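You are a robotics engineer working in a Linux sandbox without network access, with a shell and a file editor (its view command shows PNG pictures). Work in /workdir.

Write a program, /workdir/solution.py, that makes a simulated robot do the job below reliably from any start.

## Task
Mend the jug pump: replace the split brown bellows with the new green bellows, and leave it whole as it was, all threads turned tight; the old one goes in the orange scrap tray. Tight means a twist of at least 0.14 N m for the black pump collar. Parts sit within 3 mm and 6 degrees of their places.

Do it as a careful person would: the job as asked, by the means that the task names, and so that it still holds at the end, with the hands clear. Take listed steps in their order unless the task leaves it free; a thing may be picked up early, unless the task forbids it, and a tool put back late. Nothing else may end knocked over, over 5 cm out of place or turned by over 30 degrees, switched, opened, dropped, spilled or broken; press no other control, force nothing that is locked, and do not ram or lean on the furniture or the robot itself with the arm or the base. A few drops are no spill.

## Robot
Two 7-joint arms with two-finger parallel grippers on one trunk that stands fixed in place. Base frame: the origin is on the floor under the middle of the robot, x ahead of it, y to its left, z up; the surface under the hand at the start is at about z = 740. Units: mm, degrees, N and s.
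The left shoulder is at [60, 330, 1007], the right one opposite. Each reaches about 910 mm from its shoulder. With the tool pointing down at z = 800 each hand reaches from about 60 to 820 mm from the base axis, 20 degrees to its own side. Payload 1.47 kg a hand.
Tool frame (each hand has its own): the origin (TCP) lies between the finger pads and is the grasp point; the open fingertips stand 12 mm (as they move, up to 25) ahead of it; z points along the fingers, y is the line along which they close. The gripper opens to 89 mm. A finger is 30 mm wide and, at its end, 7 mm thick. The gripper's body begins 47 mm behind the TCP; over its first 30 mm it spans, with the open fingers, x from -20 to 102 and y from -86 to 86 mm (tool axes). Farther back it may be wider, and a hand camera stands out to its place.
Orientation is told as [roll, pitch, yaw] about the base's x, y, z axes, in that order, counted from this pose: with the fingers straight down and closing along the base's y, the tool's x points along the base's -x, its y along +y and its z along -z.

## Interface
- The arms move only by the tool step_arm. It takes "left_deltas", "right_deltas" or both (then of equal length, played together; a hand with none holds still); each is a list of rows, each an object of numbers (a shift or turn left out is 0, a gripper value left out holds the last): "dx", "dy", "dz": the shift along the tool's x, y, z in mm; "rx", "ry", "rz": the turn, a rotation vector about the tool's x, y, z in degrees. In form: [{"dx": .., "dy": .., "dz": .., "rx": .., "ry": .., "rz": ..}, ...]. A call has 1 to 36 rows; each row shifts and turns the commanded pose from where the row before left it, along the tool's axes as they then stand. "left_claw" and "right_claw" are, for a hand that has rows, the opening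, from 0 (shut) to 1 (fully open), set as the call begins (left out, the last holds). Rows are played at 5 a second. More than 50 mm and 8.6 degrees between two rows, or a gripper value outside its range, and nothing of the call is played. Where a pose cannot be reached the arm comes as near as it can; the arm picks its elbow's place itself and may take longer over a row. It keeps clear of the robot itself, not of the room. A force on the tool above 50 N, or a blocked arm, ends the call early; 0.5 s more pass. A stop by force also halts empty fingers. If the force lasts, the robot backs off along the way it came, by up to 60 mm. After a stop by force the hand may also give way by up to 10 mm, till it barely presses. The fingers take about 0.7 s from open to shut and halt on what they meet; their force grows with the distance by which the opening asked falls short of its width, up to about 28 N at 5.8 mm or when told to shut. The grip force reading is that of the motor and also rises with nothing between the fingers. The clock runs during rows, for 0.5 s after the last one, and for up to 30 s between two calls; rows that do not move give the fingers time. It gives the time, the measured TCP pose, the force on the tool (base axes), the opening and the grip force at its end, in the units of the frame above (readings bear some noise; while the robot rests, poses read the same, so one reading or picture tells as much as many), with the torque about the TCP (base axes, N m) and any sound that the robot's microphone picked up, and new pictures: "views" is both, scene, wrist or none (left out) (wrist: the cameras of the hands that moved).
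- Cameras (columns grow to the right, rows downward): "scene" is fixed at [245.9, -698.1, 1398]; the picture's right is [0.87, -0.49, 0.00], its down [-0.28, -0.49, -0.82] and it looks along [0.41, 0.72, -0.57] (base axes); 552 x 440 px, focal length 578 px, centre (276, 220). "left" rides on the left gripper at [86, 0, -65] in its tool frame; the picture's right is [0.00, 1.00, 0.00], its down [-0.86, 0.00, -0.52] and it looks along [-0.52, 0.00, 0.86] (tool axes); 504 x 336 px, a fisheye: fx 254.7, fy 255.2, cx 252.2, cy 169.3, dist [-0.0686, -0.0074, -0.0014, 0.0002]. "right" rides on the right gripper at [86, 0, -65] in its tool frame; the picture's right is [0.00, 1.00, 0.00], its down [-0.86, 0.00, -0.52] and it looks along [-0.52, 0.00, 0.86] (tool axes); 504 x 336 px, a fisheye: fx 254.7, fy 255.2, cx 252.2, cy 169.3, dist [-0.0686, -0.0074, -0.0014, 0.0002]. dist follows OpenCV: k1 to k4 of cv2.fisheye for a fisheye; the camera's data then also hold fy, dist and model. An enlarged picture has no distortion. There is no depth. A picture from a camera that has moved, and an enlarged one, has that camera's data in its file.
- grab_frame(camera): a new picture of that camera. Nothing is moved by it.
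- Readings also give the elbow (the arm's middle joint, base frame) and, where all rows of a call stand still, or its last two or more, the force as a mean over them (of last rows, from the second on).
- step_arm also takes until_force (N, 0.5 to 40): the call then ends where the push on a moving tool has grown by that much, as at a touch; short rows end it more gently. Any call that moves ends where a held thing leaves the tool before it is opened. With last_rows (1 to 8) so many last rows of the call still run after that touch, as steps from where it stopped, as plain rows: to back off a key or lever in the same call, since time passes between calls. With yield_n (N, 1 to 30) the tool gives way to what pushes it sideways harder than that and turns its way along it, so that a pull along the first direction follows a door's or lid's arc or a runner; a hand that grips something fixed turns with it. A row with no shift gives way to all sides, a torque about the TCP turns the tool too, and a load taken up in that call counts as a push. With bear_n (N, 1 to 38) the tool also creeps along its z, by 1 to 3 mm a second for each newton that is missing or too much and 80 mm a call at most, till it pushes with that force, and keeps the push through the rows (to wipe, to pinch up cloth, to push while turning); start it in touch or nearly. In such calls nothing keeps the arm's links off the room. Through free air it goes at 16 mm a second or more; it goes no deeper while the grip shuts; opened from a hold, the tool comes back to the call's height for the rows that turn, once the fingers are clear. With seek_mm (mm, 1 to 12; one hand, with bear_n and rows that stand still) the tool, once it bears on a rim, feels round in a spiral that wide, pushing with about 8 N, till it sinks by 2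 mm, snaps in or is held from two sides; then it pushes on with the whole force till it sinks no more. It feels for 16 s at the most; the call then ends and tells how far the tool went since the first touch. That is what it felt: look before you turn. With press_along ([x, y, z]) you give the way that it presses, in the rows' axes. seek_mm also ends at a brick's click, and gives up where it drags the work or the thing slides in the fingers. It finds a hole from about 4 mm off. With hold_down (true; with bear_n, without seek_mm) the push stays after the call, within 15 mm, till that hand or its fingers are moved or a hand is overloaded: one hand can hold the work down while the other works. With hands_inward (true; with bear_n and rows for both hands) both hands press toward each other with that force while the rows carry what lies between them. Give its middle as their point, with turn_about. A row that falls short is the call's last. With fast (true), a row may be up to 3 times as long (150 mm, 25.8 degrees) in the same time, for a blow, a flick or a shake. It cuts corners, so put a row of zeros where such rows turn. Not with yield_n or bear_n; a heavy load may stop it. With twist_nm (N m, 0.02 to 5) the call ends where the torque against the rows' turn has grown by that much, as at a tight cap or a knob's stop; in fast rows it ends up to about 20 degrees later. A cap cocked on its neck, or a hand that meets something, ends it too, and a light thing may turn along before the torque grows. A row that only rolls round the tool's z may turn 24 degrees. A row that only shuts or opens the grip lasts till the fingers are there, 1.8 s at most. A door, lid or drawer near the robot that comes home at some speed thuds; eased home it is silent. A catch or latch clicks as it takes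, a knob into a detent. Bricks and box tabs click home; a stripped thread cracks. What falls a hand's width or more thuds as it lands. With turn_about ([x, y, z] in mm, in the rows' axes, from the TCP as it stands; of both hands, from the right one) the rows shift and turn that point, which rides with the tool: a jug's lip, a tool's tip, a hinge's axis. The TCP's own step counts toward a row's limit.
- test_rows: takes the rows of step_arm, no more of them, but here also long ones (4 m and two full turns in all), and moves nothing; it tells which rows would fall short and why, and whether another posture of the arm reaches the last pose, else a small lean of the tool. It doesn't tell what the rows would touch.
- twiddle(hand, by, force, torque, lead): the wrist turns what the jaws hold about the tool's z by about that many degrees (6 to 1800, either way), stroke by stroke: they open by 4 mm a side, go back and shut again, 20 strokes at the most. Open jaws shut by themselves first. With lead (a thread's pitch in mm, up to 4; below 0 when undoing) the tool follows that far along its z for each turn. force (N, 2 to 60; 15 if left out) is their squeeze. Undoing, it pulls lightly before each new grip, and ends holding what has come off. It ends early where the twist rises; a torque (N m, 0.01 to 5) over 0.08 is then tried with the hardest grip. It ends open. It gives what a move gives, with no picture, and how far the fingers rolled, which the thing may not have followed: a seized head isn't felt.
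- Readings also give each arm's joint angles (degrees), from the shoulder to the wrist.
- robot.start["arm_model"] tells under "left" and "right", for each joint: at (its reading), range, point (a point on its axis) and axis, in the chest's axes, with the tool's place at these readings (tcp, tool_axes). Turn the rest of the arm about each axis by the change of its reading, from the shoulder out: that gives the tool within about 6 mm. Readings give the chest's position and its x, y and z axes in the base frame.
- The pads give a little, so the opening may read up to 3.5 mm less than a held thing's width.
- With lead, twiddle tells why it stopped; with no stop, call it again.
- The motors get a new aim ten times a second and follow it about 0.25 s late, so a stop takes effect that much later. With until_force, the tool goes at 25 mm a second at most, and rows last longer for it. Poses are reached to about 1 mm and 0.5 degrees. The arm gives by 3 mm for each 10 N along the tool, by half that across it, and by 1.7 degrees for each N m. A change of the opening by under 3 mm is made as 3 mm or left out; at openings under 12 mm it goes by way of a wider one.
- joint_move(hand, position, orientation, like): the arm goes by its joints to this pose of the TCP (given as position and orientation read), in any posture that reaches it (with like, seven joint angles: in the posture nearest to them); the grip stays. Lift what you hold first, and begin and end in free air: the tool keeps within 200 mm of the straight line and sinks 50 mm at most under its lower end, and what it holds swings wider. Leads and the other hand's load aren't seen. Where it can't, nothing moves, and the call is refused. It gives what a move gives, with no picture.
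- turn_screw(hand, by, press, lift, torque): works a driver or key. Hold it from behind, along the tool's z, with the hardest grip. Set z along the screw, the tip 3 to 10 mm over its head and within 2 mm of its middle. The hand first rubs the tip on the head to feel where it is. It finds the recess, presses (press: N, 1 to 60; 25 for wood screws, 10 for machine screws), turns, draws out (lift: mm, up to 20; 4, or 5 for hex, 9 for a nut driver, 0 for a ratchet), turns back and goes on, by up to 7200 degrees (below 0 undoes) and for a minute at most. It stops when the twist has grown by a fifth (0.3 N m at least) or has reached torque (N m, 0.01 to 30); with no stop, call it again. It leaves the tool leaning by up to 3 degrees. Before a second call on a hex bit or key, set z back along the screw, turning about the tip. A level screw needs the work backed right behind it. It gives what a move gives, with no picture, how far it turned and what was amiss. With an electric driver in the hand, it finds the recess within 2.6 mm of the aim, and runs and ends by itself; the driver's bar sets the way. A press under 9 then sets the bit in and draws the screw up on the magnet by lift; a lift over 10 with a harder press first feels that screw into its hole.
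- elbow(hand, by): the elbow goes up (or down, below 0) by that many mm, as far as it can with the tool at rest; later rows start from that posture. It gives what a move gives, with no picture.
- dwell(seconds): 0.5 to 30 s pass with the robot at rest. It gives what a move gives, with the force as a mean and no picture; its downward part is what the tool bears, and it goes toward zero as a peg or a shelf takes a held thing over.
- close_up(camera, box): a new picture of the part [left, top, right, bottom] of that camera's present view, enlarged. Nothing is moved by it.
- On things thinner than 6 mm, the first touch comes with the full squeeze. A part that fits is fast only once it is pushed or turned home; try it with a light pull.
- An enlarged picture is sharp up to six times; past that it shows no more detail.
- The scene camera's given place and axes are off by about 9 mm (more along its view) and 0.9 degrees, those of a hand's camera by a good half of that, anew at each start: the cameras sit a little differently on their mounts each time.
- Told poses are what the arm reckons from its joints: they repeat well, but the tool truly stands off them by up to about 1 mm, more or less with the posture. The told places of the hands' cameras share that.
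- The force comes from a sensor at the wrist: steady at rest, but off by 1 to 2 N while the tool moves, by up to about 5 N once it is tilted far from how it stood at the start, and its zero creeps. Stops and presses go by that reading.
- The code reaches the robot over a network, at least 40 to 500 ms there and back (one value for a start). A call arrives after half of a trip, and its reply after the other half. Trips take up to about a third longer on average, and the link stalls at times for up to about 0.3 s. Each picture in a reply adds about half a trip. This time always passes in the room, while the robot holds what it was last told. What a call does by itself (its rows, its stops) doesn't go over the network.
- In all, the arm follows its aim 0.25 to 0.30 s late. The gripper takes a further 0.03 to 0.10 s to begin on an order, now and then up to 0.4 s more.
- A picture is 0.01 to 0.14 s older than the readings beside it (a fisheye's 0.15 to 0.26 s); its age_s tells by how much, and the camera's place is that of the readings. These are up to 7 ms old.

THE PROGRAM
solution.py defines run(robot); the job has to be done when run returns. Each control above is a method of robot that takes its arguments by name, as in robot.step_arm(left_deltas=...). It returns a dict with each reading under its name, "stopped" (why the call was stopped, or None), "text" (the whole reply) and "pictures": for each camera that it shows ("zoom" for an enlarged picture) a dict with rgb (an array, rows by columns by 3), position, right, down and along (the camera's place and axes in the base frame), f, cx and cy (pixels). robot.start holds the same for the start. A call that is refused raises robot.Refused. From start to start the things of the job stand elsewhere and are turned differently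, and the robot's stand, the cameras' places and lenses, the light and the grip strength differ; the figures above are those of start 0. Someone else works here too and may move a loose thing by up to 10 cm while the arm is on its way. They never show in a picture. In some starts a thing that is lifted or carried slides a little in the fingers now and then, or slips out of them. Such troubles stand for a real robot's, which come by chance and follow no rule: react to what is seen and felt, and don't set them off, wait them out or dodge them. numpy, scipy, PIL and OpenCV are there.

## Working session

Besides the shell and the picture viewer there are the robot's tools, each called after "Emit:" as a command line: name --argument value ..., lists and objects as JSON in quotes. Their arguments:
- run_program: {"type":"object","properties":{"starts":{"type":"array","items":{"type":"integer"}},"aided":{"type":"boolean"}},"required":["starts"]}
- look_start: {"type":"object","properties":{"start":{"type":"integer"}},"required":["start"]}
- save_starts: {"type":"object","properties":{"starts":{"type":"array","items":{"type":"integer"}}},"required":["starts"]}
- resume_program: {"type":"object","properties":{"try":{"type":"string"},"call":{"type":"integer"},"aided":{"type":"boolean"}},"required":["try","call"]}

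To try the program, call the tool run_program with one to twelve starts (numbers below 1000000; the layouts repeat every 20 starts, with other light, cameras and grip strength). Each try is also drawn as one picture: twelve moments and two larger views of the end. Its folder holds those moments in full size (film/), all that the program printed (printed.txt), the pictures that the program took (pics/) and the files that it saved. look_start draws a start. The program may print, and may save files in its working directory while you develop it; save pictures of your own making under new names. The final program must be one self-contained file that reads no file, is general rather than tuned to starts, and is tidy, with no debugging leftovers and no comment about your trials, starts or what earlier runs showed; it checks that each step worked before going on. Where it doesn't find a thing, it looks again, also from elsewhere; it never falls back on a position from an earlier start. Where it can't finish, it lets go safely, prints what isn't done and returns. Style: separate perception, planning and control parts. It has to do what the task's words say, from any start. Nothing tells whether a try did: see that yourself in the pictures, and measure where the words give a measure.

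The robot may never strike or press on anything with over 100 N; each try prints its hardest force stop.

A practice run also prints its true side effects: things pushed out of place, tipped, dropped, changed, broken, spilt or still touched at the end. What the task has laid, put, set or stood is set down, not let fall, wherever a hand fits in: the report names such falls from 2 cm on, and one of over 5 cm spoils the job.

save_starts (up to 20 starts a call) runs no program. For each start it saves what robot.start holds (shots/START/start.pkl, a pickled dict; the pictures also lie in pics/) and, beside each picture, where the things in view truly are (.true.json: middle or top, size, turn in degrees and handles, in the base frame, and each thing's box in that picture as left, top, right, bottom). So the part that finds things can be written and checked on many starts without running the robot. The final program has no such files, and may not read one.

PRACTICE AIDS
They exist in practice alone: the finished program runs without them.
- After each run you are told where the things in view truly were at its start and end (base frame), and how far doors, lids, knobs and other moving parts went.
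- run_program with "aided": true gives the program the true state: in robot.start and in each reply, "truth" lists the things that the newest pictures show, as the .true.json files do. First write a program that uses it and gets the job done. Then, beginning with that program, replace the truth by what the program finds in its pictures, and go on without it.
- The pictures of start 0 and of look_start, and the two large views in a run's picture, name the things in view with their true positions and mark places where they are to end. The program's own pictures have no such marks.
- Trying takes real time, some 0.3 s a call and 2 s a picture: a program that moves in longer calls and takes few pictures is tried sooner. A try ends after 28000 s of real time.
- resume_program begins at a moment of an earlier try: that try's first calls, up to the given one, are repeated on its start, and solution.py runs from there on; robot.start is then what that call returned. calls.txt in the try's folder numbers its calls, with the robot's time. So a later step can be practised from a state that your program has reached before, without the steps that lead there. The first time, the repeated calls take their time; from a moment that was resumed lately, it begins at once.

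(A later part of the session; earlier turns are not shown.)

```bash
cd /workdir/dev; sed -n 1,420p src/20_perception.py
```

```text
# ======================================================================================
# Perception
# ======================================================================================

COLOURS = {     # ranges of hue, saturation and value, once the colour cast is taken out
    "blue": ((203, 240), (0.40, 1.0), (0.08, 9.0)),
    "green": ((95, 152), (0.25, 1.0), (0.10, 9.0)),
    "teal": ((157, 195), (0.20, 0.7), (0.15, 9.0)),
    "orange": ((8, 28), (0.52, 1.0), (0.25, 9.0)),
    "brown": ((28, 50), (0.33, 0.8), (0.12, 9.0)),
    "black": ((0, 360), (0.0, 0.24), (0.0, 0.45)),
    "white": ((0, 360), (0.0, 0.19), (0.36, 9.0)),
}
BODY_PROFILE = ((0, 34), (35, 34), (47, 28), (102, 27.7), (102.01, 24.3), (BODY_HEIGHT, 24.3))
COLLAR_LIP = 24.7   # the radius at the middle of the lip in the collar's bore
STRAY = 135.0       # how far from its last place a thing is looked for in passing


def colour_mask(rgb, colour):
    hsv = cv2.cvtColor(np.ascontiguousarray(rgb, np.float32), cv2.COLOR_RGB2HSV)
    hsv[..., 1] *= np.minimum(hsv[..., 2] / 0.2, 1.0)     # in the dark, saturation is mostly noise
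    inside = np.ones(hsv.shape[:2], bool)
    for channel, (low, high) in enumerate(COLOURS[colour]):
        inside &= (hsv[..., channel] >= low) & (hsv[..., channel] <= high)
    return inside


def colour_gains(rgb):
    """Gains that make the greys of a picture neutral and equally bright in any light."""
    pixels = rgb.reshape(-1, 3).astype(float)
    top = pixels.max(axis=1)
    grey = pixels[(top > 70) & (top < 250) & (top - pixels.min(axis=1) < 0.25 * top)]
    return 0.62 / np.median(grey, axis=0) if len(grey) > 500 else np.full(3, 1 / 255)


class View:
    """A hand camera's picture.

    The mount (a shift and a turn in tool axes) corrects the camera's told pose; the
    blockers are balls that stand for whatever may be in the way.
    """

    def __init__(self, picture, tool_axes, mount, gains, blockers):
        self.picture, self.tool_axes, self.mount, self.blockers = picture, tool_axes, mount, blockers
        self.focal = np.array([picture["f"], picture["fy"]])
        self.centre = np.array([picture["cx"], picture["cy"]])
        self.dist = picture["dist"]
        self.told_axes = np.column_stack([picture["right"], picture["down"], picture["along"]])
        self.rgb = cv2.GaussianBlur((picture["rgb"] * gains).astype(np.float32), (0, 0), 0.7)
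        self.size = np.array(self.rgb.shape[1::-1])

    def blocked_by(self, balls):
        view = copy.copy(self)
        view.blockers = np.vstack([self.blockers, balls])
        return view

    def frame(self, mount=None):
        mount = self.mount if mount is None else mount
        return (self.picture["position"] + self.tool_axes @ mount[:3],
                spin(self.tool_axes @ mount[3:]) @ self.told_axes)

    @property
    def position(self):
        return self.frame()[0]

    def bend(self, angle):
        return angle * np.polyval([*self.dist[::-1], 1.0], angle ** 2)

    def project(self, points, mount=None):
        position, axes = self.frame(mount)
        local = (np.atleast_2d(points) - position) @ axes
        angle = np.arctan2(np.linalg.norm(local[:, :2], axis=1), local[:, 2])
        return self.centre + self.focal * unit(local[:, :2]) * self.bend(np.minimum(angle, 1.5))[:, None]

    def on_level(self, pixels, z):
        """The points at a height that these pixels show."""
        flat = (np.atleast_2d(pixels) - self.centre) / self.focal
        angles = np.linspace(0, 1.5, 300)
        angle = np.interp(np.linalg.norm(flat, axis=1), self.bend(angles), angles)
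        position, axes = self.frame()
        rays = np.c_[unit(flat) * np.sin(angle)[:, None], np.cos(angle)] @ axes.T
        return position + rays * ((z - position[2]) / np.minimum(rays[:, 2], -0.05))[:, None]

    def scale(self, point):
        """Pixels to a mm at a point."""
        return self.focal[0] / np.linalg.norm(point - self.position)

    def shows(self, points):
        """Whether the points are in the picture, with no blocker before them."""
        pixels, eye = self.project(points), self.position
        inside = np.all((pixels > 5) & (pixels < self.size - 6), axis=1)
        inside &= np.linalg.norm(pixels - self.centre, axis=1) < 0.96 * self.centre[0]
        lines, centres = np.atleast_2d(points) - eye, self.blockers[:, :3] - eye
        along = np.clip(unit(lines) @ centres.T, 0, np.linalg.norm(lines, axis=1)[:, None])
        gaps = np.linalg.norm(unit(lines)[:, None] * along[..., None] - centres, axis=2)
        return inside & np.all(gaps > self.blockers[:, 3], axis=1)

    def sample(self, pixels):
        pixels = pixels.astype(np.float32)
        return cv2.remap(self.rgb, pixels[..., 0], pixels[..., 1], cv2.INTER_LINEAR,
                         borderMode=cv2.BORDER_REPLICATE)

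    def blobs(self, colour, least=25):
        """The outlines of the patches of a colour, the largest first."""
        mask = cv2.morphologyEx(colour_mask(self.rgb, colour).astype(np.uint8), cv2.MORPH_OPEN, np.ones((2, 2)))
        outlines = cv2.findContours(mask, cv2.RETR_EXTERNAL, cv2.CHAIN_APPROX_NONE)[0]
        outlines = sorted((o for o in outlines if cv2.contourArea(o) >= least), key=cv2.contourArea)
        return [outline[:, 0].astype(np.float32) for outline in outlines[::-1]]


class Solid(NamedTuple):
    """A solid of revolution round the z axis; with no colour it only hides others."""
    profile: np.ndarray
    colour: str = None

    def rim(self, eye):
        """Points of its outline as seen from the eye, with the outline's tangents and normals."""
        profile = np.vstack([(self.profile[0, 0], 0), self.profile, (self.profile[-1, 0], 0)])
        edges = np.diff(profile, axis=0)
        normals = unit(np.c_[-edges[:, 1], edges[:, 0]])     # as (along the axis, outward)
        around = np.linspace(0, 2 * np.pi, 72, endpoint=False)
        radial = np.c_[np.cos(around), np.sin(around), np.zeros(len(around))]
        found = []
        for (height, radius), before, after in zip(self.profile, normals, normals[1:]):
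            points = radial * radius + UP * height
            sides = [radial * normal[1] + UP * normal[0] for normal in (before, after)]
            faces = [np.sum(side * (eye - points), axis=1) > 0 for side in sides]
            found.append(np.c_[points, np.cross(UP, radial), sides[0] + sides[1]][faces[0] != faces[1]])
        for (height, radius), edge, normal in zip(profile, edges, normals):
            cos = (radius - normal[0] / max(normal[1], 1e-6) * (eye[2] - height)) / max(np.hypot(*eye[:2]), 1e-6)
            if abs(cos) < 1 and edge[0] > 3:
                for sign in (-1, 1):
                    out = heading(bearing(eye) + sign * np.degrees(np.arccos(cos)))
                    run, outward = UP * edge[0] + out * edge[1], out * normal[1] + UP * normal[0]
                    found.append([np.r_[out * radius + UP * height + run * share, unit(run), outward]
                                  for share in np.arange(1.25, edge[0], 2.5) / edge[0]])
        return np.vstack(found)

    def crossed(self, points, eye, reach):
        """Whether the lines of sight to the points pass through it, within a reach about them."""
        line = points[:, None] + unit(eye - points)[:, None] * np.arange(*reach, 1.5)[:, None]
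        radius = np.interp(line[..., 2], *self.profile.T, left=0, right=0)
        return np.any(np.hypot(line[..., 0], line[..., 1]) < radius - 0.3, axis=1)


def solid_of(part, lift=0.0, seen=True):
    return Solid(np.array(part.profile, float) + (lift, 0), part.colour if seen else None)


def pump_solids(fitted, seen):
    """The pump with the parts that are fitted; `seen` tells whose outlines count."""
    body = Solid(np.array(BODY_PROFILE, float), "white" if "body" in seen else None)
    return [body] + [solid_of(part, seat, part in seen) for part, seat in fitted.items()]


def axes_along(axis):
    across = unit(np.cross(axis, (1.0, 0, 0) if abs(axis[0]) < 0.8 else (0, 1.0, 0)))
    return np.column_stack([across, np.cross(axis, across), axis])


def find_edges(view, solids, foot, axes, reach, hidden=None):
    """Matches the solids' outline with the picture's colour edges, within a reach in mm.

    Gives the outline's points (in the solids' axes), their normals in the picture, the
    edges' pixels, and how many points were looked for.
    """
    eye = (view.position - foot) @ axes
    matches, tried = [np.zeros((0, 7))], 0
    for solid in (solid for solid in solids if solid.colour):
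        rim = solid.rim(eye)
        for other in solids:
            behind = -120 if other.colour == solid.colour else 0
            rim = rim[~other.crossed(rim[:, :3], eye, (behind, 150))]
        points = rim[:, :3] @ axes.T + foot
        keep = view.shows(points) & (True if hidden is None else ~hidden(points))
        rim, points = rim[keep], points[keep]
        if not len(rim):
            continue
        pixels = view.project(points)
        normals = unit(view.project(points + rim[:, 3:6] @ axes.T) - pixels)[:, ::-1] * (1, -1)
        outward = view.project(points + rim[:, 6:] @ axes.T) - pixels
        normals *= np.sign(np.sum(normals * outward, axis=1))[:, None]
        offset, found = edge_offsets(view, solid.colour, pixels, normals, reach * view.scale(points.mean(axis=0)))
        matches.append(np.c_[rim[:, :3], normals, pixels + normals * offset[:, None]][found])
        tried += len(rim)
    matches = np.vstack(matches)
    return matches[:, :3], matches[:, 3:5], matches[:, 5:], tried


def edge_offsets(view, colour, pixels, normals, reach):
    """How far along each normal the colour ends, and whether it does within the reach."""
    reach = max(reach, 2.0)
    steps = np.arange(-np.ceil(reach) - 7, np.ceil(reach) + 7.1, 0.5)
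    strips = view.sample(pixels[:, None] + normals[:, None] * steps[:, None])
    inside = colour_mask(strips, colour).astype(np.float32)
    contrast = cv2.filter2D(inside, -1, np.array([[1.0] * 5 + [0] + [-1.0] * 5]) / 5)
    merit = np.where((contrast > 0.7) & (np.abs(steps) <= reach + 1), contrast - np.abs(steps) / (4 * reach), -9)
    rough = merit.argmax(axis=1)
    slope = np.linalg.norm(np.gradient(strips, axis=1), axis=2)
    slope = np.where(np.abs(steps - steps[rough][:, None]) <= 3, slope, 0)
    weight = np.maximum(slope - 0.6 * slope.max(axis=1, keepdims=True), 1e-9 * slope)
    offset = weight @ steps / np.maximum(weight.sum(axis=1), 1e-12)
    return offset, (merit.max(axis=1) > -9) & (slope.max(axis=1) > 0.008)


class Fit(NamedTuple):
    placed: Placed
    support: float      # the share of the outline that lies on a matching edge
    mount: np.ndarray


MOUNT_SLACK = np.array([4.0, 4.0, 4.0, 0.5, 0.5, 0.5])
STANDING, LYING = (50, 50, 0.05, 0.02, 0.02, 0.02), (50, 50, 2, 3, 3, 50)


def fit_outline(views, solids, guess, slack=STANDING, reaches=(12, 6, 3, 1.5), slack_axes=np.eye(3),
                hidden=None, calibrate=False):
    """Moves solids from a guess till their outline lies on the edges in the views.

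    The slack tells how far they may be expected to shift and turn. With `calibrate`,
    the camera's mount is found as well.
    """
    start = axes_along(guess.axis)
    middle = UP * np.vstack([solid.profile for solid in solids if solid.colour])[:, 0].mean()
    slack = np.r_[slack, MOUNT_SLACK] if calibrate else np.array(slack, float)
    state = np.r_[np.zeros(6), views[0].mount] if calibrate else np.zeros(6)

    def unpack(values):
        axes = spin(slack_axes @ values[3:6]) @ start
        foot = guess.foot + slack_axes @ values[:3] + (start - axes) @ middle
        return foot, axes, values[6:] if calibrate else views[0].mount

    def misses(values):
        foot, axes, mount = unpack(values)
        return np.concatenate([
            np.sum((view.project(points @ axes.T + foot, mount) - edges) * normals, axis=1) / view.scale(foot + axes @ middle)
            for view, (points, normals, edges, _) in zip(views, matches)])

    def residuals(values, spread):
        miss = misses(values) / spread
        return np.r_[np.sign(miss) * np.sqrt(np.log1p(miss ** 2)) * spread / 0.6, values / slack]

    for reach in reaches:
        foot, axes, mount = unpack(state)
        for view in views:
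            view.mount = mount
        matches = [find_edges(view, solids, foot, axes, reach, hidden) for view in views]
        if sum(len(match[0]) for match in matches) < 12:
            return Fit(guess, 0.0, mount)
        state = least_squares(residuals, state, x_scale=slack, max_nfev=15, args=(reach / 4,)).x
    foot, axes, mount = unpack(state)
    close = max(1.1, 0.9 / min(view.scale(foot) for view in views))
    support = np.sum(np.abs(misses(state)) < close) / max(sum(match[3] for match in matches), 40)
    return Fit(Placed(foot, axes[:, 2]), float(support), mount)


def flat_from(points, size, z):
    """The rectangle of a known size round these points, facing ahead; None if they don't fit."""
    middle, sides, angle = cv2.minAreaRect(points[:, :2].astype(np.float32))
    if np.any(np.abs(np.sort(sides) - size[:2]) > 0.22 * size[:2]):
        return None
    facing = angle if sides[0] < sides[1] else angle + 90
    return Flat(at_height(middle, z), (facing + 90) % 180 - 90)


def find_board(views):
    points = [view.on_level(outline, BOARD_Z) for view in views for outline in view.blobs("teal", 600)]
    for chosen in [points] + [[one] for one in points] if points else []:
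        board = flat_from(np.vstack(chosen), BOARD_SIZE, TABLE_Z)
        if board:
            return board
    return None


def in_work_area(board, point):
    x, y, _ = board.local(point)
    return -BOARD_SIZE[0] / 2 - 120 < x < BOARD_SIZE[0] / 2 + 100 and abs(y) < BOARD_SIZE[1] / 2 + 200


def find_tray(view, board):
    for outline in view.blobs("orange", 300):
        tray = flat_from(view.on_level(outline, BOARD_Z + TRAY_SIZE[2] - 4), TRAY_SIZE, BOARD_Z)
        if tray and in_work_area(board, tray.foot):
            return tray
    return None


def blob_places(view, colour, height, area, board):
    """Where patches of a colour and of about this area lie at a height, and their long ways."""
    for outline in view.blobs(colour)[:8]:
        hull = cv2.convexHull(view.on_level(outline, BOARD_Z + height)[:, :2].astype(np.float32))
        moments = cv2.moments(hull)
        if 0.35 * area < moments["m00"] < 3.5 * area:
            point = np.array([moments["m10"], moments["m01"], 0.0]) / moments["m00"]
            if in_work_area(board, point):
                yield point, np.degrees(np.arctan2(2 * moments["mu11"], moments["mu20"] - moments["mu02"]) / 2)


def best_of(fits, least):
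    best = max(fits, key=lambda fit: fit.support, default=None)
    return best.placed if best and best.support > least else None


def fit_pump(views, foot, fitted, reaches=(12, 6, 3, 1.5), calibrate=False):
    """Of the fitted parts, only those that the collar centres count toward the fit."""
    solids = pump_solids(fitted, ("body", COLLAR, HEAD) if COLLAR in fitted else ("body",))
    return fit_outline(views, solids, Placed(foot), reaches=reaches, calibrate=calibrate)


def find_pump(view, layout):
    """The pump's foot: at or near its last place, or anywhere if it has none yet; or None."""
    last, top = layout.pump and layout.pump.foot, layout.outermost
    fits = [] if last is None else [fit_pump([view], layout.on_ground(last), layout.fitted)]
    if not best_of(fits, 0.6):
        marks = [("white", 60, 7000)] + ([(top.colour, top.seat + top.height - 14, 1700)] if top else [])
        fits += [fit_pump([view], layout.on_ground(point), layout.fitted, (24, 12, 6, 3, 1.5))
                 for mark in marks for point, _ in blob_places(view, *mark, layout.board)]
    placed = best_of((fit for fit in fits if in_work_area(layout.board, fit.placed.foot)
                      and (last is None or apart(fit.placed.foot, last) < STRAY)), 0.42)
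    return placed and layout.on_ground(placed.foot)


def find_fitted(view, part, layout):
    """A part on the pump, or None if it isn't seen there. The collar's height is measured too."""
    solids = pump_solids({part: part.seat, **layout.fitted}, (part,))
    slack = (1, 1, 6) if part is COLLAR else (3, 3, 0.02)
    fit = fit_outline([view], solids, Placed(layout.pump.foot), (*slack, 0.02, 0.02, 0.02), (6, 3, 1.5))
    if fit.support < 0.36 or apart(fit.placed.foot, layout.pump.foot) > 7:
        return None
    return Placed(fit.placed.foot + layout.seat(part) - layout.pump.foot)


def find_spout(views, foot, fitted):
    """The way that the spout points, and how clearly it is seen."""
    ways = np.arange(0.0, 360.0, 2.0)
    line = np.array([(40, 0, 70), (48, 0, 72), (56, 0, 74), (64, 0, 76), (72, 0, 77)], float)
    nozzle = np.array([(SPOUT_REACH, 0, 55)], float)
    turns = spin(ways[:, None] * UP)
    total = np.zeros(len(ways))
    for view in views:
        def share(points, colour):
            points = np.einsum("wij,pj->wpi", turns, points).reshape(-1, 3)
            pixels = view.project(points + foot)
            seen = view.shows(points + foot)
            for solid in pump_solids(fitted, ()):
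                seen &= ~solid.crossed(points, view.position - foot, (0, 200))
            match = colour_mask(view.sample(pixels[None]), colour)[0]
            return (match & seen).reshape(len(ways), -1).mean(axis=1)
        beside = np.minimum(share(line + (0, 13, 0), "white"), share(line - (0, 13, 0), "white"))
        total += share(line, "white") - beside + share(nozzle, "blue")
    total = sum(np.roll(total, shift) for shift in range(-3, 4)) / 7
    return wrap(ways[total.argmax()]), float(total.max())


def fit_loose(view, part, point, axis, layout):
    """Fits a part that rests on the ground about at a point, on end or lying as the axis says."""
    on_end = abs(axis[2]) > 0.5
    axis = UP * np.sign(axis[2]) if on_end else heading(bearing(axis))
    middle = layout.on_ground(point) + UP * (part.height / 2 if on_end else part.radius)
    guess = Placed(middle - axis * part.height / 2, axis)
    fit = fit_outline([view], [solid_of(part)], guess, STANDING if on_end else LYING)
    middle = fit.placed.middle(part)
    possible = in_work_area(layout.board, middle) and apart(middle, layout.pump.foot) > BODY_RADIUS + 8
    return fit if possible else fit._replace(support=0.0)


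def part_blobs(view, part, layout, height):
    return blob_places(view, part.colour, height, 2 * part.radius * max(part.height, 40), layout.board)


def follow_part(view, part, layout):
    """A loose part that stands or lies as before, at or near its last place; or None."""
    view, axis, last = view.blocked_by(layout.pump_balls()), layout.loose[part].axis, layout.loose[part].middle(part)
    fits = [fit_loose(view, part, last, axis, layout)]
    if not best_of(fits, 0.6):
        fits += [doubted(fit_loose(view, part, point, axis, layout))
                 for point, _ in part_blobs(view, part, layout, last[2] - BOARD_Z) if apart(point, last) < STRAY]
    return best_of(fits, 0.5)


def doubted(fit):
    return fit._replace(support=fit.support - 0.1)


def find_part(view, part, layout):
    """A loose part anywhere in a view, whichever way it stands or lies; or None."""
    view = view.blocked_by(layout.pump_balls())
    points = [point for point, _ in part_blobs(view, part, layout, part.height / 2)]
    fits = [fit_loose(view, part, point, UP, layout) for point in points]
    if not best_of(fits, 0.88):
        fits += [doubted(fit_loose(view, part, point, -UP, layout)) for point in points if part is HEAD]
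        fits += [doubted(fit_loose(view, part, point, heading(way), layout))
                 for point, spread in part_blobs(view, part, layout, part.radius)
                 for way in spread + np.arange(0, 360, 45)]
    placed = best_of(fits, 0.45)
    if part is COLLAR and placed and placed.stands and lip_is_down(view, placed.foot):
        return Placed(placed.foot + UP * part.height, -UP)
    return placed


def lip_is_down(view, foot):
    """Whether a collar shows its lip at the foot of its bore, and so is upside down."""
    def blackness(side, height):
        points = [foot + heading(side + turn) * COLLAR_LIP + UP * height for turn in range(-40, 41, 5)]
        return colour_mask(view.sample(view.project(points)[None]), "black").mean()

    near = bearing(view.position - foot)
    return blackness(near + 180, 1) > blackness(near, COLLAR.height - 1) + 0.4


def find_held(view, part, pose, believed):
    """A part between the fingers, which let it slide and rock only along their faces.

    It is taken to sit as believed, unless its outline clearly says otherwise.
    """
    def by_fingers(points):
        local, eye = (points - pose.point) @ pose.axes, (view.position - pose.point) @ pose.axes
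        on_pad = eye + (local - eye) * (part.width / 2 / np.maximum(np.abs(local[:, 1:2]), 1e-6))
        return (on_pad[:, 0] > -24) & (on_pad[:, 2] < fingertip_lead(part.width) + 4)
```

```bash
cd /workdir/dev; sed -n 420,440p src/20_perception.py; cat src/30_planning.py
```

```text
        return (on_pad[:, 0] > -24) & (on_pad[:, 2] < fingertip_lead(part.width) + 4)

    view = copy.copy(view)
    view.blockers = view.blockers[:0]
    kept, free = (fit_outline([view], [solid_of(part)], believed.carried(pose), slack, reaches, pose.axes, by_fingers)
                  for slack, reaches in (((0.3, 1, 0.3, 0.02, 0.3, 0.02), (3, 1.5)),
                                         ((4, 1, 8, 0.02, 5, 0.02), (12, 8, 5, 3, 1.5))))
    if free.support < max(kept.support + 0.14, 0.3):
        return believed
    found = free.placed.within(pose)
    return found._replace(foot=found.foot * (1, 0, 1))

# ======================================================================================
# Planning
# ======================================================================================

FULL_OPENING = 89.0
HOLD_HEIGHT, HOLD_LEAN, HOLD_SETBACK = 64.0, 86.0, 4.0
HOLD_STANDOFF, HOLD_LOOKOUT, HOLD_ENTRY = 35.0, 200.0, 330.0
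STROKE = 90.0
FINGER_PLAY = 24.0      # how much wider than a part the fingers open round it
HOVER = 25.0            # how far over a thing the fingers or their load wait
LOWEST_GRIP = 31.0      # how far over the ground the TCP has to stay at any lean
MOST_LEAN = 68.0
HAND_BODY = np.array([
    (0, -28, -72, 26), (0, 0, -72, 26), (0, 28, -72, 26), (0, -18, -105, 34), (0, 18, -105, 34),
    (0, 0, -150, 42), (0, 0, -200, 45), (0, 0, -245, 48),
    (-42, 0, -88, 16), (-42, 0, -106, 16), (60, 0, -103, 10), (93, 0, -78, 21)], float)


def finger_balls(point, axes, opening):
    gap, lead = opening / 2, fingertip_lead(opening)
    finger = [(x, gap + 5, z, 6) for x in (-9, 0, 9) for z in (lead - 6, lead - 20, lead - 34)]
    finger += [(0, gap + 18, lead - 45, 13), (0, gap + 28, -48, 13)]
    balls = np.vstack([finger, np.array(finger) * (1, -1, 1, 1)])
    return np.c_[balls[:, :3] @ axes.T + point, balls[:, 3]]


def hand_balls(point, axes, opening):
    """A hand's bulk as balls (x, y, z, radius)."""
    return np.vstack([finger_balls(point, axes, opening), np.c_[HAND_BODY[:, :3] @ axes.T + point, HAND_BODY[:, 3]]])


class Arm:
    """One arm's kinematics and bulk."""

    HOLDING_POSTURES = ((17, 58, 52, 138, -136, 123, 152), (71, 56, -51, 137, 134, 121, -154))

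    def __init__(self, start, name):
        model = start["arm_model"][name]
        chest, origin = np.array(start["chest axes"]).T, np.array(start["chest position"])
        self.name = name
        self.mirror = 1.0 if name == "left" else -1.0
        self.zero = np.array(model["at"])
        self.low, self.high = np.array(model["range"]).T
        self.pivots = np.array(model["point"]) @ chest.T + origin
        self.axes = unit(np.array(model["axis"]) @ chest.T)
        self.tcp = chest @ model["tcp"] + origin
        self.tool = chest @ np.array(model["tool_axes"]).T
        self.shoulder = self.pivots[0]
        self.rest = Pose(at_height(self.shoulder + heading(10 * self.mirror) * 330, 1070), 10 * self.mirror)

    def forward(self, joints):
        """The TCP, the tool's axes, and a point and the axis of each joint."""
        turns = spin(self.axes * (joints - self.zero)[:, None])
        turn, shift, pivots, axes = np.eye(3), np.zeros(3), [], []
        for pivot, axis, own in zip(self.pivots, self.axes, turns):
            pivots.append(turn @ pivot + shift)
            axes.append(turn @ axis)
            shift = shift + turn @ (pivot - own @ pivot)
            turn = turn @ own
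        return turn @ self.tcp + shift, turn @ self.tool, np.array(pivots), np.array(axes)

    def inverse(self, pose, seed):
        """Joint angles near the seed, and away from their ends, for a pose; or None."""
        joints, wanted = np.array(seed, float), pose.axes
        middle, half = (self.high + self.low) / 2, (self.high - self.low) / 2
        for count in range(40):
            point, axes, pivots, joint_axes = self.forward(joints)
            error = np.r_[(pose.point - point) / 300, np.radians(spin_of(wanted @ axes.T))]
            if count > 5 and np.abs(error).max() < 1e-3:
                return joints
            jacobian = np.r_[np.cross(joint_axes, point - pivots).T / 300, joint_axes.T]
            solver = jacobian.T @ np.linalg.inv(jacobian @ jacobian.T + 1e-4 * np.eye(6))
            step = solver @ error
            if count < 5:
                step -= (np.eye(7) - solver @ jacobian) @ (0.3 * ((joints - middle) / half) ** 5)
            step *= min(1.0, 0.4 / max(np.abs(step).max(), 1e-9))
            joints = np.clip(joints + np.degrees(step), self.low, self.high)
        return None

    def slack(self, joints):
        return float(np.minimum(joints - self.low, self.high - joints).min())

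    def outward(self, point):
        return bearing(point - self.shoulder)

    def within_reach(self, point):
        """The nearest point at that height which the hand reaches easily, with its fingers down."""
        span = 0.94 * np.linalg.norm(np.diff(self.pivots[[0, 3, 4]], axis=0), axis=1).sum()
        wrist = (self.tcp - self.pivots[4]) @ self.tool
        reach = np.sqrt(span ** 2 - (point[2] + wrist[2] - self.shoulder[2]) ** 2) + np.hypot(*wrist[:2])
        return point - heading(self.outward(point)) * max(0.0, apart(point, self.shoulder) - reach)

    def wound(self, pose):
        """The same pose, with its side counted as the wrist has to turn to get there."""
        outward = self.outward(pose.point)
        return pose._replace(side=outward + wrap(pose.side - outward))

    def posture(self, pose):
        """The elbow-up posture for a pose with the fingers more or less down; or None."""
        outward = self.outward(pose.point)
        return self.inverse(pose, (-self.mirror * outward, 15, 0, 100, 0, 75,
                                   self.mirror * (pose.side - outward)))

    def column_balls(self):
        return np.array([(*at_height(self.shoulder, z), 65.0) for z in (790, 860, 930, 1000)])

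    def balls(self, joints, opening):
        """The hand's balls, and those of the links between shoulder and hand."""
        point, axes, pivots, joint_axes = self.forward(joints)
        shoulder, elbow, wrist = pivots[0], pivots[3], pivots[4]
        bend = wrist + joint_axes[4] * ((elbow - wrist) @ joint_axes[4])
        links = np.vstack([np.linspace(shoulder, elbow, 6)[1:], np.linspace(bend, wrist, 8)])
        return hand_balls(point, axes, opening), np.c_[links, np.full(len(links), 52.0)]

    def bulk(self, joints, opening):
        return np.vstack([*self.balls(joints, opening), self.column_balls()])


def rod_gap(balls, foot, axis, radius, length):
    along = (balls[:, :3] - foot) @ axis
    across = np.linalg.norm(balls[:, :3] - foot - along[:, None] * axis, axis=1)
    return block_gap(balls, np.c_[across - radius, np.abs(along - length / 2) - length / 2])


def box_gap(balls, middle, axes, size):
    return block_gap(balls, np.abs((balls[:, :3] - middle) @ axes) - size / 2)


def tray_gap(balls, tray):
    beyond = np.abs(tray.local(balls[:, :3]) - UP * TRAY_SIZE[2] / 2) - TRAY_SIZE / 2
    return block_gap(balls, np.c_[np.abs(beyond[:, :2].max(axis=1) + 3) - 3, beyond[:, 2]])


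def block_gap(balls, beyond):
    """The least gap of the balls to a solid, from how far they lie beyond its faces."""
    distance = np.linalg.norm(np.maximum(beyond, 0), axis=1) + np.minimum(beyond.max(axis=1), 0)
    return float((distance - balls[:, 3]).min())


def balls_gap(a, b):
    distance = np.linalg.norm(a[:, None, :3] - b[None, :, :3], axis=2)
    return float((distance - a[:, None, 3] - b[None, :, 3]).min())


def hops(start, end):
    """The postures that lead from one to another in small steps."""
    return np.linspace(start, end, int(np.abs(end - start).max() / 25) + 2)[1:]


def grip_pose(part, placed, side, lean):
    """The pose that takes a part, with the fingertips clear of the ground, also once it is turned over."""
    if placed.stands:
        return Pose(placed.foot + UP * (part.grip + abs(lean) / 8), side, lean)
    high, wide = (part.radius, part.height / 2) if placed.lies else (part.height / 2, part.radius)
    back = -heading(side) * np.sign(lean) * (LOWEST_GRIP - wide)
    return Pose(placed.middle(part) + UP * (LOWEST_GRIP - high) + back, side, lean)


def resting_pose(part, held, spot, side):
    """The pose that sets a held part down on a spot, as near to upright as the hand can lean."""
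    upright = np.degrees(np.arctan2(held.axis[0], -held.axis[2]))
    quarters = np.ceil((abs(upright) - MOST_LEAN) / 90)
    middle = spot + UP * (part.radius if quarters == 1 else part.height / 2)
    pose = Pose(middle, side, float(upright - np.sign(upright) * 90 * quarters))
    return pose.shifted(-pose.axes @ held.middle(part))


def sits_well(part, held):
    """Whether a part is held from above, as it has to be for the pump or the tray."""
    return held.tilt > 168 and np.linalg.norm(held.foot - (0, 0, part.grip)) < 9


def moves_left(layout):
    """The parts that still have to be moved and where to, in their order."""
    unopened = OLD in layout.fitted
    moves = [(part, "board") for part in (COLLAR, HEAD) if unopened and part in layout.fitted]
    moves += [(OLD, "tray")] * (layout.place_of(OLD) != "tray")
    return moves + [(part, "pump") for part in (NEW, HEAD, COLLAR) if unopened or part not in layout.fitted]


class Choice(NamedTuple):
    """A pose and how good it is, in mm of room; with no pose, none will do."""
    score: float = -np.inf
    pose: Pose = None


class Hold(NamedTuple):
    """A way for one hand to hold the pump from the side."""
    holder: str
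    side: float
    high: np.ndarray    # the posture above it, from which the hand comes down


class Planner:
    """Chooses hands, wrist turns and places so that the arms keep clear of everything."""

    ROOMY = 30.0
    LEAFLET_LEAN, LEAFLET_SIZE = 25.0, np.array([200.0, 900.0, 310.0])

    def __init__(self, arms, layout):
        self.arms, self.layout = arms, layout

    def other(self, name):
        return "right" if name == "left" else "left"

    # ---- room ----

    def room(self, balls, ignore=()):
        """The least gap between these balls and the things on the table."""
        layout, gaps = self.layout, [np.inf]
        if layout.board:
            gaps.append(self.leaflet_gap(balls))
        if layout.tray:
            gaps.append(tray_gap(balls, layout.tray))
        if layout.pump and "pump" not in ignore:
            pump, spout = layout.pump, np.array([SPOUT_REACH + 8, 16, SPOUT_HEIGHT])
            gaps.append(rod_gap(balls, pump.foot, UP, BODY_RADIUS - 3, layout.pump_top - pump.foot[2]))
            gaps.append(box_gap(balls, pump.foot + pump.axes @ (spout * (0.5, 0, 0.5)), pump.axes, spout))
        for part, placed in layout.loose.items():
            if part not in ignore:
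                gaps.append(rod_gap(balls, placed.foot, placed.axis, part.radius, part.height))
        return min(gaps)

    def leaflet_gap(self, balls):
        """The leaflet leans back somewhere behind the board, and behind all the loose parts."""
        board = self.layout.board
        fronts = [board.local(placed.middle(part))[0] + 35 for part, placed in self.layout.loose.items()]
        edge = board.foot + board.axes[:, 0] * (max([BOARD_SIZE[0] / 2, *fronts]) + 15)
        axes = board.axes @ spin((0, self.LEAFLET_LEAN, 0))
        return box_gap(balls, edge + axes @ (self.LEAFLET_SIZE * (0.5, 0, 0.5)), axes, self.LEAFLET_SIZE)

    def resting_balls(self, name):
        arm = self.arms[name]
        return arm.bulk(arm.posture(arm.rest), FULL_OPENING)

    def arm_room(self, name, joints, opening, others, ignore=()):
        """The least gap of an arm in a posture: to things, the table, itself and the other arm."""
        arm = self.arms[name]
        hand, links = arm.balls(joints, opening)
        both = np.vstack([hand, links])
        body = both[len(hand) - len(HAND_BODY):]
        if (body[:, 2] - body[:, 3]).min() < BOARD_Z + 6:
            return -np.inf
        return min(self.room(both, ignore),
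                   balls_gap(both, others) - 10,
                   balls_gap(np.vstack([hand, links[-3:]]), arm.column_balls()) - 10)

    def pose_room(self, name, pose, opening, others, ignore=()):
        """As arm_room, for a pose; far below zero where it is out of reach."""
        arm = self.arms[name]
        joints = arm.posture(pose)
        if joints is None or arm.slack(joints) < 12 or joints[3] < 35:
            return -np.inf
        return self.arm_room(name, joints, opening, others, ignore)

    # ---- hands that work from above ----

    def best_pose(self, name, poses, opening, others, ignore=(), near=None):
        """Of some poses, the earlier ones preferred, the one with the most room."""
        best = Choice()
        for rank, pose in enumerate(poses):
            cost = rank / 6 + 10 * (abs(pose.lean - poses[0].lean) > 1)
            cost += 0 if near is None else abs(pose.side - near) / 40
            room = min(self.room(hand_balls(pose.point, pose.axes, opening), ignore), self.ROOMY)
            for lift in (0, 100):
                if room > -3 and room - cost > best.score:
                    room = min(room, self.pose_room(name, pose.shifted(UP * lift), opening, others, ignore))
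            if room > -3 and room - cost > best.score:
                best = Choice(room - cost, pose)
        return best

    def sides(self, name, point):
        """The sides to which a hand can turn at a point."""
        return self.arms[name].outward(point) + np.array(sorted(range(-140, 141, 20), key=abs))

    def grasp(self, name, part, placed, others, ignore):
        """The best pose from which to take a part.

        One that has fallen over is taken at a lean, so that leaning the other way turns it up.
        """
        sides = self.sides(name, placed.foot)
        if placed.stands:
            ways = [(side, lean) for lean in (0, 20, -20, 40) for side in sides]
        elif placed.lies:
            ways = [(bearing(placed.axis) + turn, lean) for turn, lean in ((180, 50), (0, -35), (180, 62))]
        else:
            ways = [(side, 50) for side in sides]
        poses = [self.arms[name].wound(grip_pose(part, placed, *way)) for way in ways]
        return self.best_pose(name, poses, part.width + FINGER_PLAY, others, ignore)

    def shifting_grasp(self, name, part, placed, others):
        """The best pose from which to take a lying part just as it lies."""
        poses = [self.arms[name].wound(grip_pose(part, placed, bearing(placed.axis) + turn, lean))
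                 for lean in (0, 25, -25, 45) for turn in (0, 180)]
        return self.best_pose(name, poses, part.width + FINGER_PLAY, others, (part,))

    def across(self, name, part, placed, others):
        """The best pose from which to see a fallen part from the side."""
        point = placed.middle(part) + UP * 85
        poses = [self.arms[name].wound(Pose(point + UP * lift, bearing(placed.axis) + turn))
                 for lift in (0, 50) for turn in (90, -90, 60, -60, 120, -120)]
        return self.best_pose(name, poses, FULL_OPENING, others)

    def release(self, name, part, held, spot, others, ignore, near=None):
        """The best pose that sets a held part down on a spot.

        One that can't be stood up yet is laid so that it can be from there.
        """
        poses = [resting_pose(part, held, spot, side) for side in self.sides(name, spot)]
        if held.carried(poses[0]).lies:
            poses = [pose for pose in poses if self.grasp(name, part, held.carried(pose), others, ignore).score > 12]
        return self.best_pose(name, poses, part.width + FINGER_PLAY, others, ignore, near)

    def fetch(self, name, part, place, others):
        """The best pose from which to take a part, rated also for setting it down at a place.

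        One that lies where it can't be turned up is taken as it lies.
        """
        placed = self.layout.whereabouts(part)
        choice = self.grasp(name, part, placed, others, (part, self.layout.place_of(part)))
        if placed.lies and choice.score < 3:
            shifting = self.shifting_grasp(name, part, placed, others)
            return shifting._replace(score=shifting.score - 50) if shifting.score > choice.score else choice
        held = choice.pose and placed.within(choice.pose)
        if held and place != "board" and sits_well(part, held):
            release = self.release(name, part, held, self.fixed_spot(part, place), others, (part, place))
            return choice._replace(score=min(choice.score, release.score))
        return choice

    def route(self, start, goal, bulk_at, others):
        """Up, across and down to a goal, as low as leaves room for the bulk at each pose."""
        if apart(start.point, goal.point) < 15 and abs(start.side - goal.side) + abs(start.lean - goal.lean) < 10:
            return [goal]
        for z in np.arange(min(start.point[2], goal.point[2]), 1100, 15):
            ends = [pose.raised_to(max(z, pose.point[2])) for pose in (start, goal)]
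            bulk = np.vstack([bulk_at(ends[0].toward(ends[1], share)) for share in np.linspace(0, 1, 30)])
            if min(self.room(bulk), balls_gap(bulk, others), (bulk[:, 2] - bulk[:, 3]).min() - BOARD_Z) > 15:
                break
        return [*ends, goal]

    def fixed_spot(self, part, place):
        """The spot that a part is to stand on in the tray or on the pump."""
        if place == "tray":
            return self.layout.tray.foot + UP * TRAY_FLOOR
        return self.layout.pump.foot + UP * (part.seat + (THREAD_LENGTH if part is COLLAR else 0))

    def free_spot(self, name, part, held, others, start):
        """A spot on the board where a part can be set down and taken up again."""
        board, spots = self.layout.board, []
        inner = BOARD_SIZE[:2] / 2 - part.radius - 15
        for x in np.linspace(-inner[0], inner[0], 9):
            for y in np.linspace(-inner[1], inner[1], 15):
                spot = at_height(board.foot + board.axes @ (x, y, 0), BOARD_Z)
                gap = self.room(np.array([(*(spot + UP * 15), part.radius)]), (part,))
                behind = apart(spot, self.layout.pump.foot - heading(self.layout.pump.facing) * 110)
                reach = apart(spot, self.arms[name].shoulder)
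                score = min(gap, 70) - max(0, 130 - behind) - max(0, reach - 560) / 2 - apart(spot, start) / 12
                if gap > 18 and self.layout.ground(spot) == BOARD_Z:
                    spots.append((score, spot))
        best = (-np.inf, None)
        for score, spot in sorted(spots, key=lambda entry: -entry[0])[:40]:
            if score < best[0]:
                break
            room = self.release(name, part, held, spot, others, (part,)).score
            best = max(best, (score - 4 * max(0, self.ROOMY - 5 - room), spot), key=lambda entry: entry[0])
        if best[1] is None:
            raise Setback(f"there is no room to set the {part.name} down")
        return best[1]

    # ---- the hand that holds the pump ----

    def hold_pose(self, side, setback=HOLD_SETBACK, height=HOLD_HEIGHT):
        return Pose(at_height(self.layout.pump.foot, BOARD_Z + height) - heading(side) * setback, side, HOLD_LEAN)

    def swing(self, name, high):
        """The postures on the way from an arm's rest to a high holding posture."""
        arm = self.arms[name]
        rest = arm.posture(arm.rest._replace(side=arm.rest.side + arm.mirror * np.clip(high[6], -140, 140)))
        return [rest, *hops(rest, high)]

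    def holds(self):
        """The ways to hold the pump, the best first."""
        pump, found = self.layout.pump, []
        for name, arm in self.arms.items():
            others = self.resting_balls(self.other(name))
            for off_spout in range(-45, 46, 9):
                for seed in arm.HOLDING_POSTURES:
                    rated = self.rate_hold(name, pump.facing + off_spout, seed, others)
                    if rated:
                        found.append((rated[0] - abs(off_spout) / 10 - max(0, abs(off_spout) - 36), rated[1]))
        return [hold for _, hold in sorted(found, key=lambda entry: -entry[0])]

    def rate_hold(self, name, side, seed, others):
        arm, worker = self.arms[name], self.other(name)
        poses = [self.hold_pose(side)] + [self.hold_pose(side, HOLD_STANDOFF, height)
                                          for height in (HOLD_HEIGHT, HOLD_LOOKOUT, HOLD_ENTRY)]
        postures = []
        for pose in poses:
            seed = arm.inverse(pose, seed)
            if seed is None:
                return None
            postures.append(seed)
        elbow = arm.forward(postures[0])[2][3]
        slack = min(arm.slack(joints) for joints in postures)
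        if slack < 5 or elbow[2] < arm.shoulder[2]:
            return None
        room = min(self.arm_room(name, joints, FULL_OPENING, others, ("pump",)) for joints in postures)
        if room < 0:
            return None
        swing = min(self.arm_room(name, joints, FULL_OPENING, others)
                    for joints in self.swing(name, postures[-1]))
        links = np.vstack([arm.balls(postures[0], BODY_WIDTH)[1], arm.column_balls()])
        top = self.arms[worker].wound(Pose(self.layout.seat(COLLAR) + UP * COLLAR.grip, side))
        work = min(self.pose_room(worker, top._replace(side=top.side + turn).shifted(UP * lift),
                                  FULL_OPENING, links, ("pump",))
                   for turn in (-STROKE / 2, STROKE / 2) for lift in (0, 100))
        if min(swing, work) < 0:
            return None
        score = min(room, 25) + min(slack, 18) * 1.5 + min(swing, 40) / 2 + min(work, 40) / 2
        return score, Hold(name, side, postures[-1])
```

```bash
cd /workdir/dev; sed -n 1,330p src/40_control.py
```

```text
# ======================================================================================
# Control
# ======================================================================================

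STILL = {"dx": 0.0}
TIGHT = 0.32        # N m: well over the 0.14 asked, so that the collar is at its stop
NUDGES = [np.zeros(3)] + [1.3 * heading(way) for way in (0, 180, 60, 240, 120, 300)]


def row_toward(point, axes, pose):
    values = np.r_[(pose.point - point) @ axes, spin_of(axes.T @ pose.axes)]
    return dict(zip(("dx", "dy", "dz", "rx", "ry", "rz"), map(float, values)))


class Hand:
    """Moves one hand, and keeps track of its aim, its load and its camera."""

    def __init__(self, robot, readings, name):
        self.robot, self.readings, self.name = robot, readings, name
        self.arm = Arm(robot.start, name)
        self.gains = colour_gains(robot.start["pictures"][name]["rgb"])
        self.mount = np.zeros(6)
        self.part = self.held = None        # the load, and where it sits in the tool's axes
        self.unsure = False                 # whether the load has failed to go where it should
        self.hold = None                    # how it holds the pump
        self.aim = self.pose_near(self.arm.outward(self.point) + self.arm.mirror * self.joints[6])

    def reading(self, what):
        return np.array(self.readings[f"{self.name}_{what}"], float)

    point = property(lambda self: self.reading("position"))
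    joints = property(lambda self: self.reading("joint angles"))
    width = property(lambda self: float(self.reading("grip_width")))
    lift = property(lambda self: float(self.reading("wrist_force")[2]))
    twist = property(lambda self: float(self.reading("torque")[2]))

    @property
    def axes(self):
        return Rotation.from_euler("xyz", self.reading("orientation"), degrees=True).as_matrix() @ TOOL_DOWN

    @property
    def pose(self):
        return self.pose_near(self.aim.side)

    def pose_near(self, side):
        x, y, z = self.axes.T
        return Pose(self.point, side + wrap(bearing(y) + 90 - side), float(np.degrees(np.arctan2(x[2], -z[2]))))

    def bulk_at(self, pose):
        balls = hand_balls(pose.point, pose.axes, self.width)
        return np.vstack([balls, self.held.carried(pose).balls(self.part)]) if self.part else balls

    def call(self, control, **arguments):
        try:
            self.readings.update(control(**arguments))
        except self.robot.Refused as refusal:
            raise Setback(f"the {self.name} arm refused a move ({refusal})") from refusal

    def play(self, rows, **options):
        """Plays rows, and tells whether they were stopped early."""
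        self.call(self.robot.step_arm, **{f"{self.name}_deltas": rows}, **options)
        return bool(self.readings["stopped"])

    def check_load(self):
        if self.part and self.width < self.part.width - 8:
            part, self.part = self.part, None
            raise Setback(f"the {part.name} slipped out of the fingers")

    def go(self, goal, step=40.0, turn=8.0, **guards):
        """Goes straight to a pose, and tells whether a guard ended the move before it."""
        start = self.aim
        line = np.r_[goal.point - start.point, goal.side - start.side, goal.lean - start.lean]
        count = int(np.ceil(max(np.linalg.norm(line[:3]) / step, np.abs(line[3:]).sum() / turn) - 0.01))
        way = [start.toward(goal, share) for share in np.linspace(0, 1, count + 1)]
        for first in range(0, count, 36):
            stretch = way[first:first + 37]
            stopped = self.play([row_toward(a.point, a.axes, b) for a, b in zip(stretch, stretch[1:])], **guards)
            self.aim = stretch[-1]
            if stopped:
                now = self.pose_near((stretch[0].side + stretch[-1].side) / 2)
                gone = np.r_[now.point - start.point, now.side - start.side, now.lean - start.lean]
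                self.aim = now if "twist_nm" in guards else start.toward(goal, gone @ line / (line @ line))
            self.check_load()
            if stopped and guards:
                return True
            if stopped or np.linalg.norm(self.point - self.aim.point) > 15:
                self.aim = self.pose
                raise Setback(f"the {self.name} hand didn't get through")
        return False

    def trim(self, **options):
        """Takes up what the free hand stands off its aim, and lets it come to rest."""
        self.play([row_toward(self.point, self.axes, self.aim), STILL], **options)
        self.check_load()

    def open_to(self, width):
        self.play([STILL] * 2, **{f"{self.name}_claw": min(width / FULL_OPENING, 1.0)})

    def shut(self):
        self.play([STILL] * 3, **{f"{self.name}_claw": 0.0})

    def swing(self, postures, goal):
        """Goes by the joints, from posture to posture; the last one stands for the goal."""
        for count, joints in enumerate(postures, 1):
            point, axes = (goal.point, goal.axes) if count == len(postures) else self.arm.forward(joints)[:2]
            with warnings.catch_warnings():
                warnings.simplefilter("ignore")
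                angles = Rotation.from_matrix(axes @ TOOL_DOWN).as_euler("xyz", degrees=True)
            self.call(self.robot.joint_move, hand=self.name, position=point.tolist(),
                      orientation=angles.tolist(), like=joints.tolist())
            if self.readings["stopped"]:
                raise Setback(f"the {self.name} arm didn't get through")
        self.aim = goal


class Cell:
    """The robot at its table: gets its hands about, looks, and keeps the layout up to date."""

    def __init__(self, robot):
        self.readings = dict(robot.start)
        self.hands = {name: Hand(robot, self.readings, name) for name in ("left", "right")}
        self.layout = Layout(fitted={part: part.seat for part in (OLD, HEAD, COLLAR)})
        self.seen = set()       # what the last picture showed
        self.studied = None     # where the pump stood when its spout was last made out
        self.planner = Planner({name: hand.arm for name, hand in self.hands.items()}, self.layout)

    def other(self, hand):
        return self.hands[self.planner.other(hand.name)]

    def free_hands(self):
        """The hands that don't hold the pump, the one nearest to it first."""
        hands = [hand for hand in self.hands.values() if not hand.hold]
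        return sorted(hands, key=lambda hand: apart(hand.point, self.layout.pump.foot)) if self.layout.pump else hands

    def loaded_hand(self):
        return next((hand for hand in self.hands.values() if hand.part), None)

    def others(self, hand):
        """The bulk of the other arm, as it will stand while this hand works."""
        other = self.other(hand)
        return other.arm.bulk(other.joints, other.width) if other.hold else self.planner.resting_balls(other.name)

    # ---- getting about ----

    def travel(self, hand, goal):
        if not self.other(hand).hold:
            self.rest(self.other(hand))
        self.follow(hand, goal)

    def follow(self, hand, goal):
        for pose in self.planner.route(hand.aim, goal, hand.bulk_at, self.others(hand)):
            hand.go(pose, step=30 if hand.part else 45)

    def rest(self, hand):
        if np.linalg.norm(hand.aim.point - hand.arm.rest.point) > 1:
            self.follow(hand, hand.arm.rest)

    # ---- looking ----

    def view(self, hand):
        """Takes a picture with a hand's camera."""
        hand.trim(views="wrist")
        other = self.other(hand)
        blockers = [finger_balls(hand.point, hand.axes, hand.width) + (0, 0, 0, 3),
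                    hand.arm.column_balls(), other.arm.bulk(other.joints, other.width)]
        if hand.part:
            blockers.append(hand.held.carried(hand.pose).balls(hand.part))
        return View(self.readings["pictures"][hand.name], hand.axes, hand.mount, hand.gains, np.vstack(blockers))

    def look(self, hand):
        """Takes a picture, and takes note of the load and of the things that it shows."""
        view = self.view(hand)
        if hand.part:
            hand.held = find_held(view, hand.part, hand.pose, hand.held)
        self.take_note(view)
        return view

    def take_note(self, view):
        layout = self.layout
        tray, foot, self.seen = find_tray(view, layout.board), find_pump(view, layout), {"board"}
        if tray:
            layout.tray = tray
            self.seen.add("tray")
        if foot is not None:
            layout.pump = Flat(foot, layout.pump.facing if layout.pump else 0.0)
            self.seen.add("pump")
        for part in layout.loose if layout.pump else ():
            placed = follow_part(view, part, layout)
            if placed:
                layout.loose[part] = placed
                self.seen.add(part)

    def confirm(self, thing, view):
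        """Where the last look shows a part, or whether it shows another thing; if not, searches for it."""
        if thing in self.layout.fitted:
            found = "pump" in self.seen and find_fitted(view, thing, self.layout)
        else:
            found = thing in self.seen and self.layout.loose.get(thing, True)
        if not found:
            self.search(thing, view)
        return found

    def search(self, thing, *views):
        """Looks for the pump, the tray or a part: in these views, then from one place after another."""
        for view in itertools.chain(views, self.lookouts()):
            self.take_note(view)
            if self.pick_out(thing, view) if thing in PARTS else thing in self.seen:
                return
        raise Unfinished(f"the {getattr(thing, 'name', thing)} isn't to be seen")

    def pick_out(self, part, view):
        """Notes where a view shows a part, loose or on the pump; False if it doesn't show it."""
        layout = self.layout
        loose = find_part(view, part, layout)
        fitted = not loose and "pump" in self.seen and find_fitted(view, part, layout)
        if loose:
            layout.forget(part)
            layout.loose[part] = loose
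        elif fitted:
            layout.forget(part)
            layout.fitted[part] = fitted.foot[2] - layout.pump.foot[2]
        return bool(loose or fitted)

    def lookouts(self):
        """Goes from one high place over the table to the next, and gives the view from each."""
        for turn, sideways in ((130, 100), (-60, 100), (40, 220), (-120, 0)):
            for hand in self.free_hands():
                middle = self.layout.board.foot if self.layout.board else np.array([450.0, 0, 0])
                point = hand.arm.within_reach(at_height(middle + (-60, sideways * hand.arm.mirror, 0), 1060))
                self.travel(hand, Pose(point, hand.arm.outward(point) - hand.arm.mirror * turn))
                yield self.view(hand)

    def survey(self):
        """Finds the board, the pump, the tray and the new bellows."""
        views = [self.view(hand) for hand in self.hands.values()]
        for hand in self.hands.values():
            hand.swing(hops(hand.joints, hand.arm.posture(hand.arm.rest)), hand.arm.rest)
        layout, lookouts = self.layout, self.lookouts()
        while True:
            layout.board = layout.board or find_board(views)
            for view in views if layout.board else ():
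                self.take_note(view)
                placed = layout.pump and NEW not in layout.loose and find_part(view, NEW, layout)
                if placed:
                    layout.loose[NEW] = placed
            if layout.pump and layout.tray and layout.loose:
                return
            views = views[-1:] + [next(lookouts, None)]
            if views[-1] is None:
                raise Unfinished("the pump, the tray or the new bellows isn't to be seen")

    def study_pump(self, hand):
        """Looks at the pump from all round, which also tells how the hand's camera is mounted."""
        layout = self.layout
        for _ in range(3):
            views = []
            for turn, height in ((-125, 110), (-40, 45), (45, 110), (130, 45)):
                point = hand.arm.within_reach(at_height(layout.pump.foot, layout.pump_top + height))
                self.travel(hand, Pose(point, hand.arm.outward(point) + turn))
                views.append(self.look(hand))
            fit = fit_pump(views, layout.pump.foot, layout.fitted, (16, 8, 4, 2, 1.5), calibrate=True)
            facing, clearness = find_spout(views, fit.placed.foot, layout.fitted)
            if fit.support > 0.6 and clearness > 1:
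                hand.mount = fit.mount
                self.take_note(views[-1])
                layout.pump, self.studied = Flat(layout.on_ground(fit.placed.foot), facing), fit.placed.foot
                return
        raise Unfinished("the pump can't be made out")


class Porter:
    """Takes parts up and sets them down."""

    def __init__(self, cell):
        self.cell, self.layout, self.planner = cell, cell.layout, cell.planner

    def best_hand(self, part, choose):
        """The hand with the best choice of pose, or the one nearest to a part, and that pose."""
        foot = self.layout.whereabouts(part).foot
        choices = {hand: choose(hand.name, self.cell.others(hand)) for hand in self.cell.free_hands()}
        hand = max(choices, key=lambda hand: choices[hand].score - apart(hand.point, foot) / 60)
        return hand, choices[hand].pose if choices[hand].score > -np.inf else None

    def examine(self, part):
        """Looks at a fallen part from near, where its outline tells which end is which."""
        placed = self.layout.whereabouts(part)
        hand, pose = self.best_hand(part, lambda name, others: self.planner.across(name, part, placed, others))
        if pose:
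            self.cell.travel(hand, pose)
            self.cell.search(part, self.cell.look(hand))

    def take(self, part, place):
        """Takes a part up; where it isn't as expected, only notes how it is."""
        cell, layout = self.cell, self.layout
        if not layout.whereabouts(part).stands:
            self.examine(part)
        expected = layout.whereabouts(part)
        hand, pose = self.best_hand(part, lambda name, others: self.planner.fetch(name, part, place, others))
        if not pose:
            cell.search(part)
            raise Setback(f"no hand has room to take the {part.name}")
        cell.travel(hand, pose.shifted(UP * (HOVER + 35)))
        placed = cell.confirm(part, cell.look(hand))
        if placed and apart(placed.foot, expected.foot) < 12 and placed.axis @ expected.axis > 0.97:
            turned = wrap(bearing(placed.axis) - bearing(expected.axis)) if placed.lies else 0.0
            self.close_in(hand, part, grip_pose(part, placed, pose.side + turned, pose.lean), placed.top(part))
            self.grip(hand, part)
            self.lift(hand, part, placed)

    def close_in(self, hand, part, pose, top):
        """Lowers the open fingers round a part, from just over the top of what stands there."""
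        hand.open_to(part.width + FINGER_PLAY)
        hand.go(pose.raised_to(top + fingertip_lead(hand.width) + 10))
        hand.trim()
        if hand.go(pose, step=5, until_force=5):
            raise Setback(f"the fingers met something beside the {part.name}")

    def grip(self, hand, part):
        hand.shut()
        if abs(hand.width - part.width) > 4:
            raise Setback(f"the fingers didn't get hold of the {part.name}")

    def lift(self, hand, part, placed):
        """Lifts a gripped part clear of where it was."""
        on_pump, held = part in self.layout.fitted, placed.within(hand.pose)
        hand.part, hand.held, hand.unsure = part, held._replace(foot=held.foot * (1, 0, 1)), False
        self.layout.forget(part)
        depth = self.layout.pump_top - placed.foot[2] if on_pump else 0.0
        if hand.go(hand.aim.shifted(UP * (depth + HOVER)), step=5, until_force=15):
```

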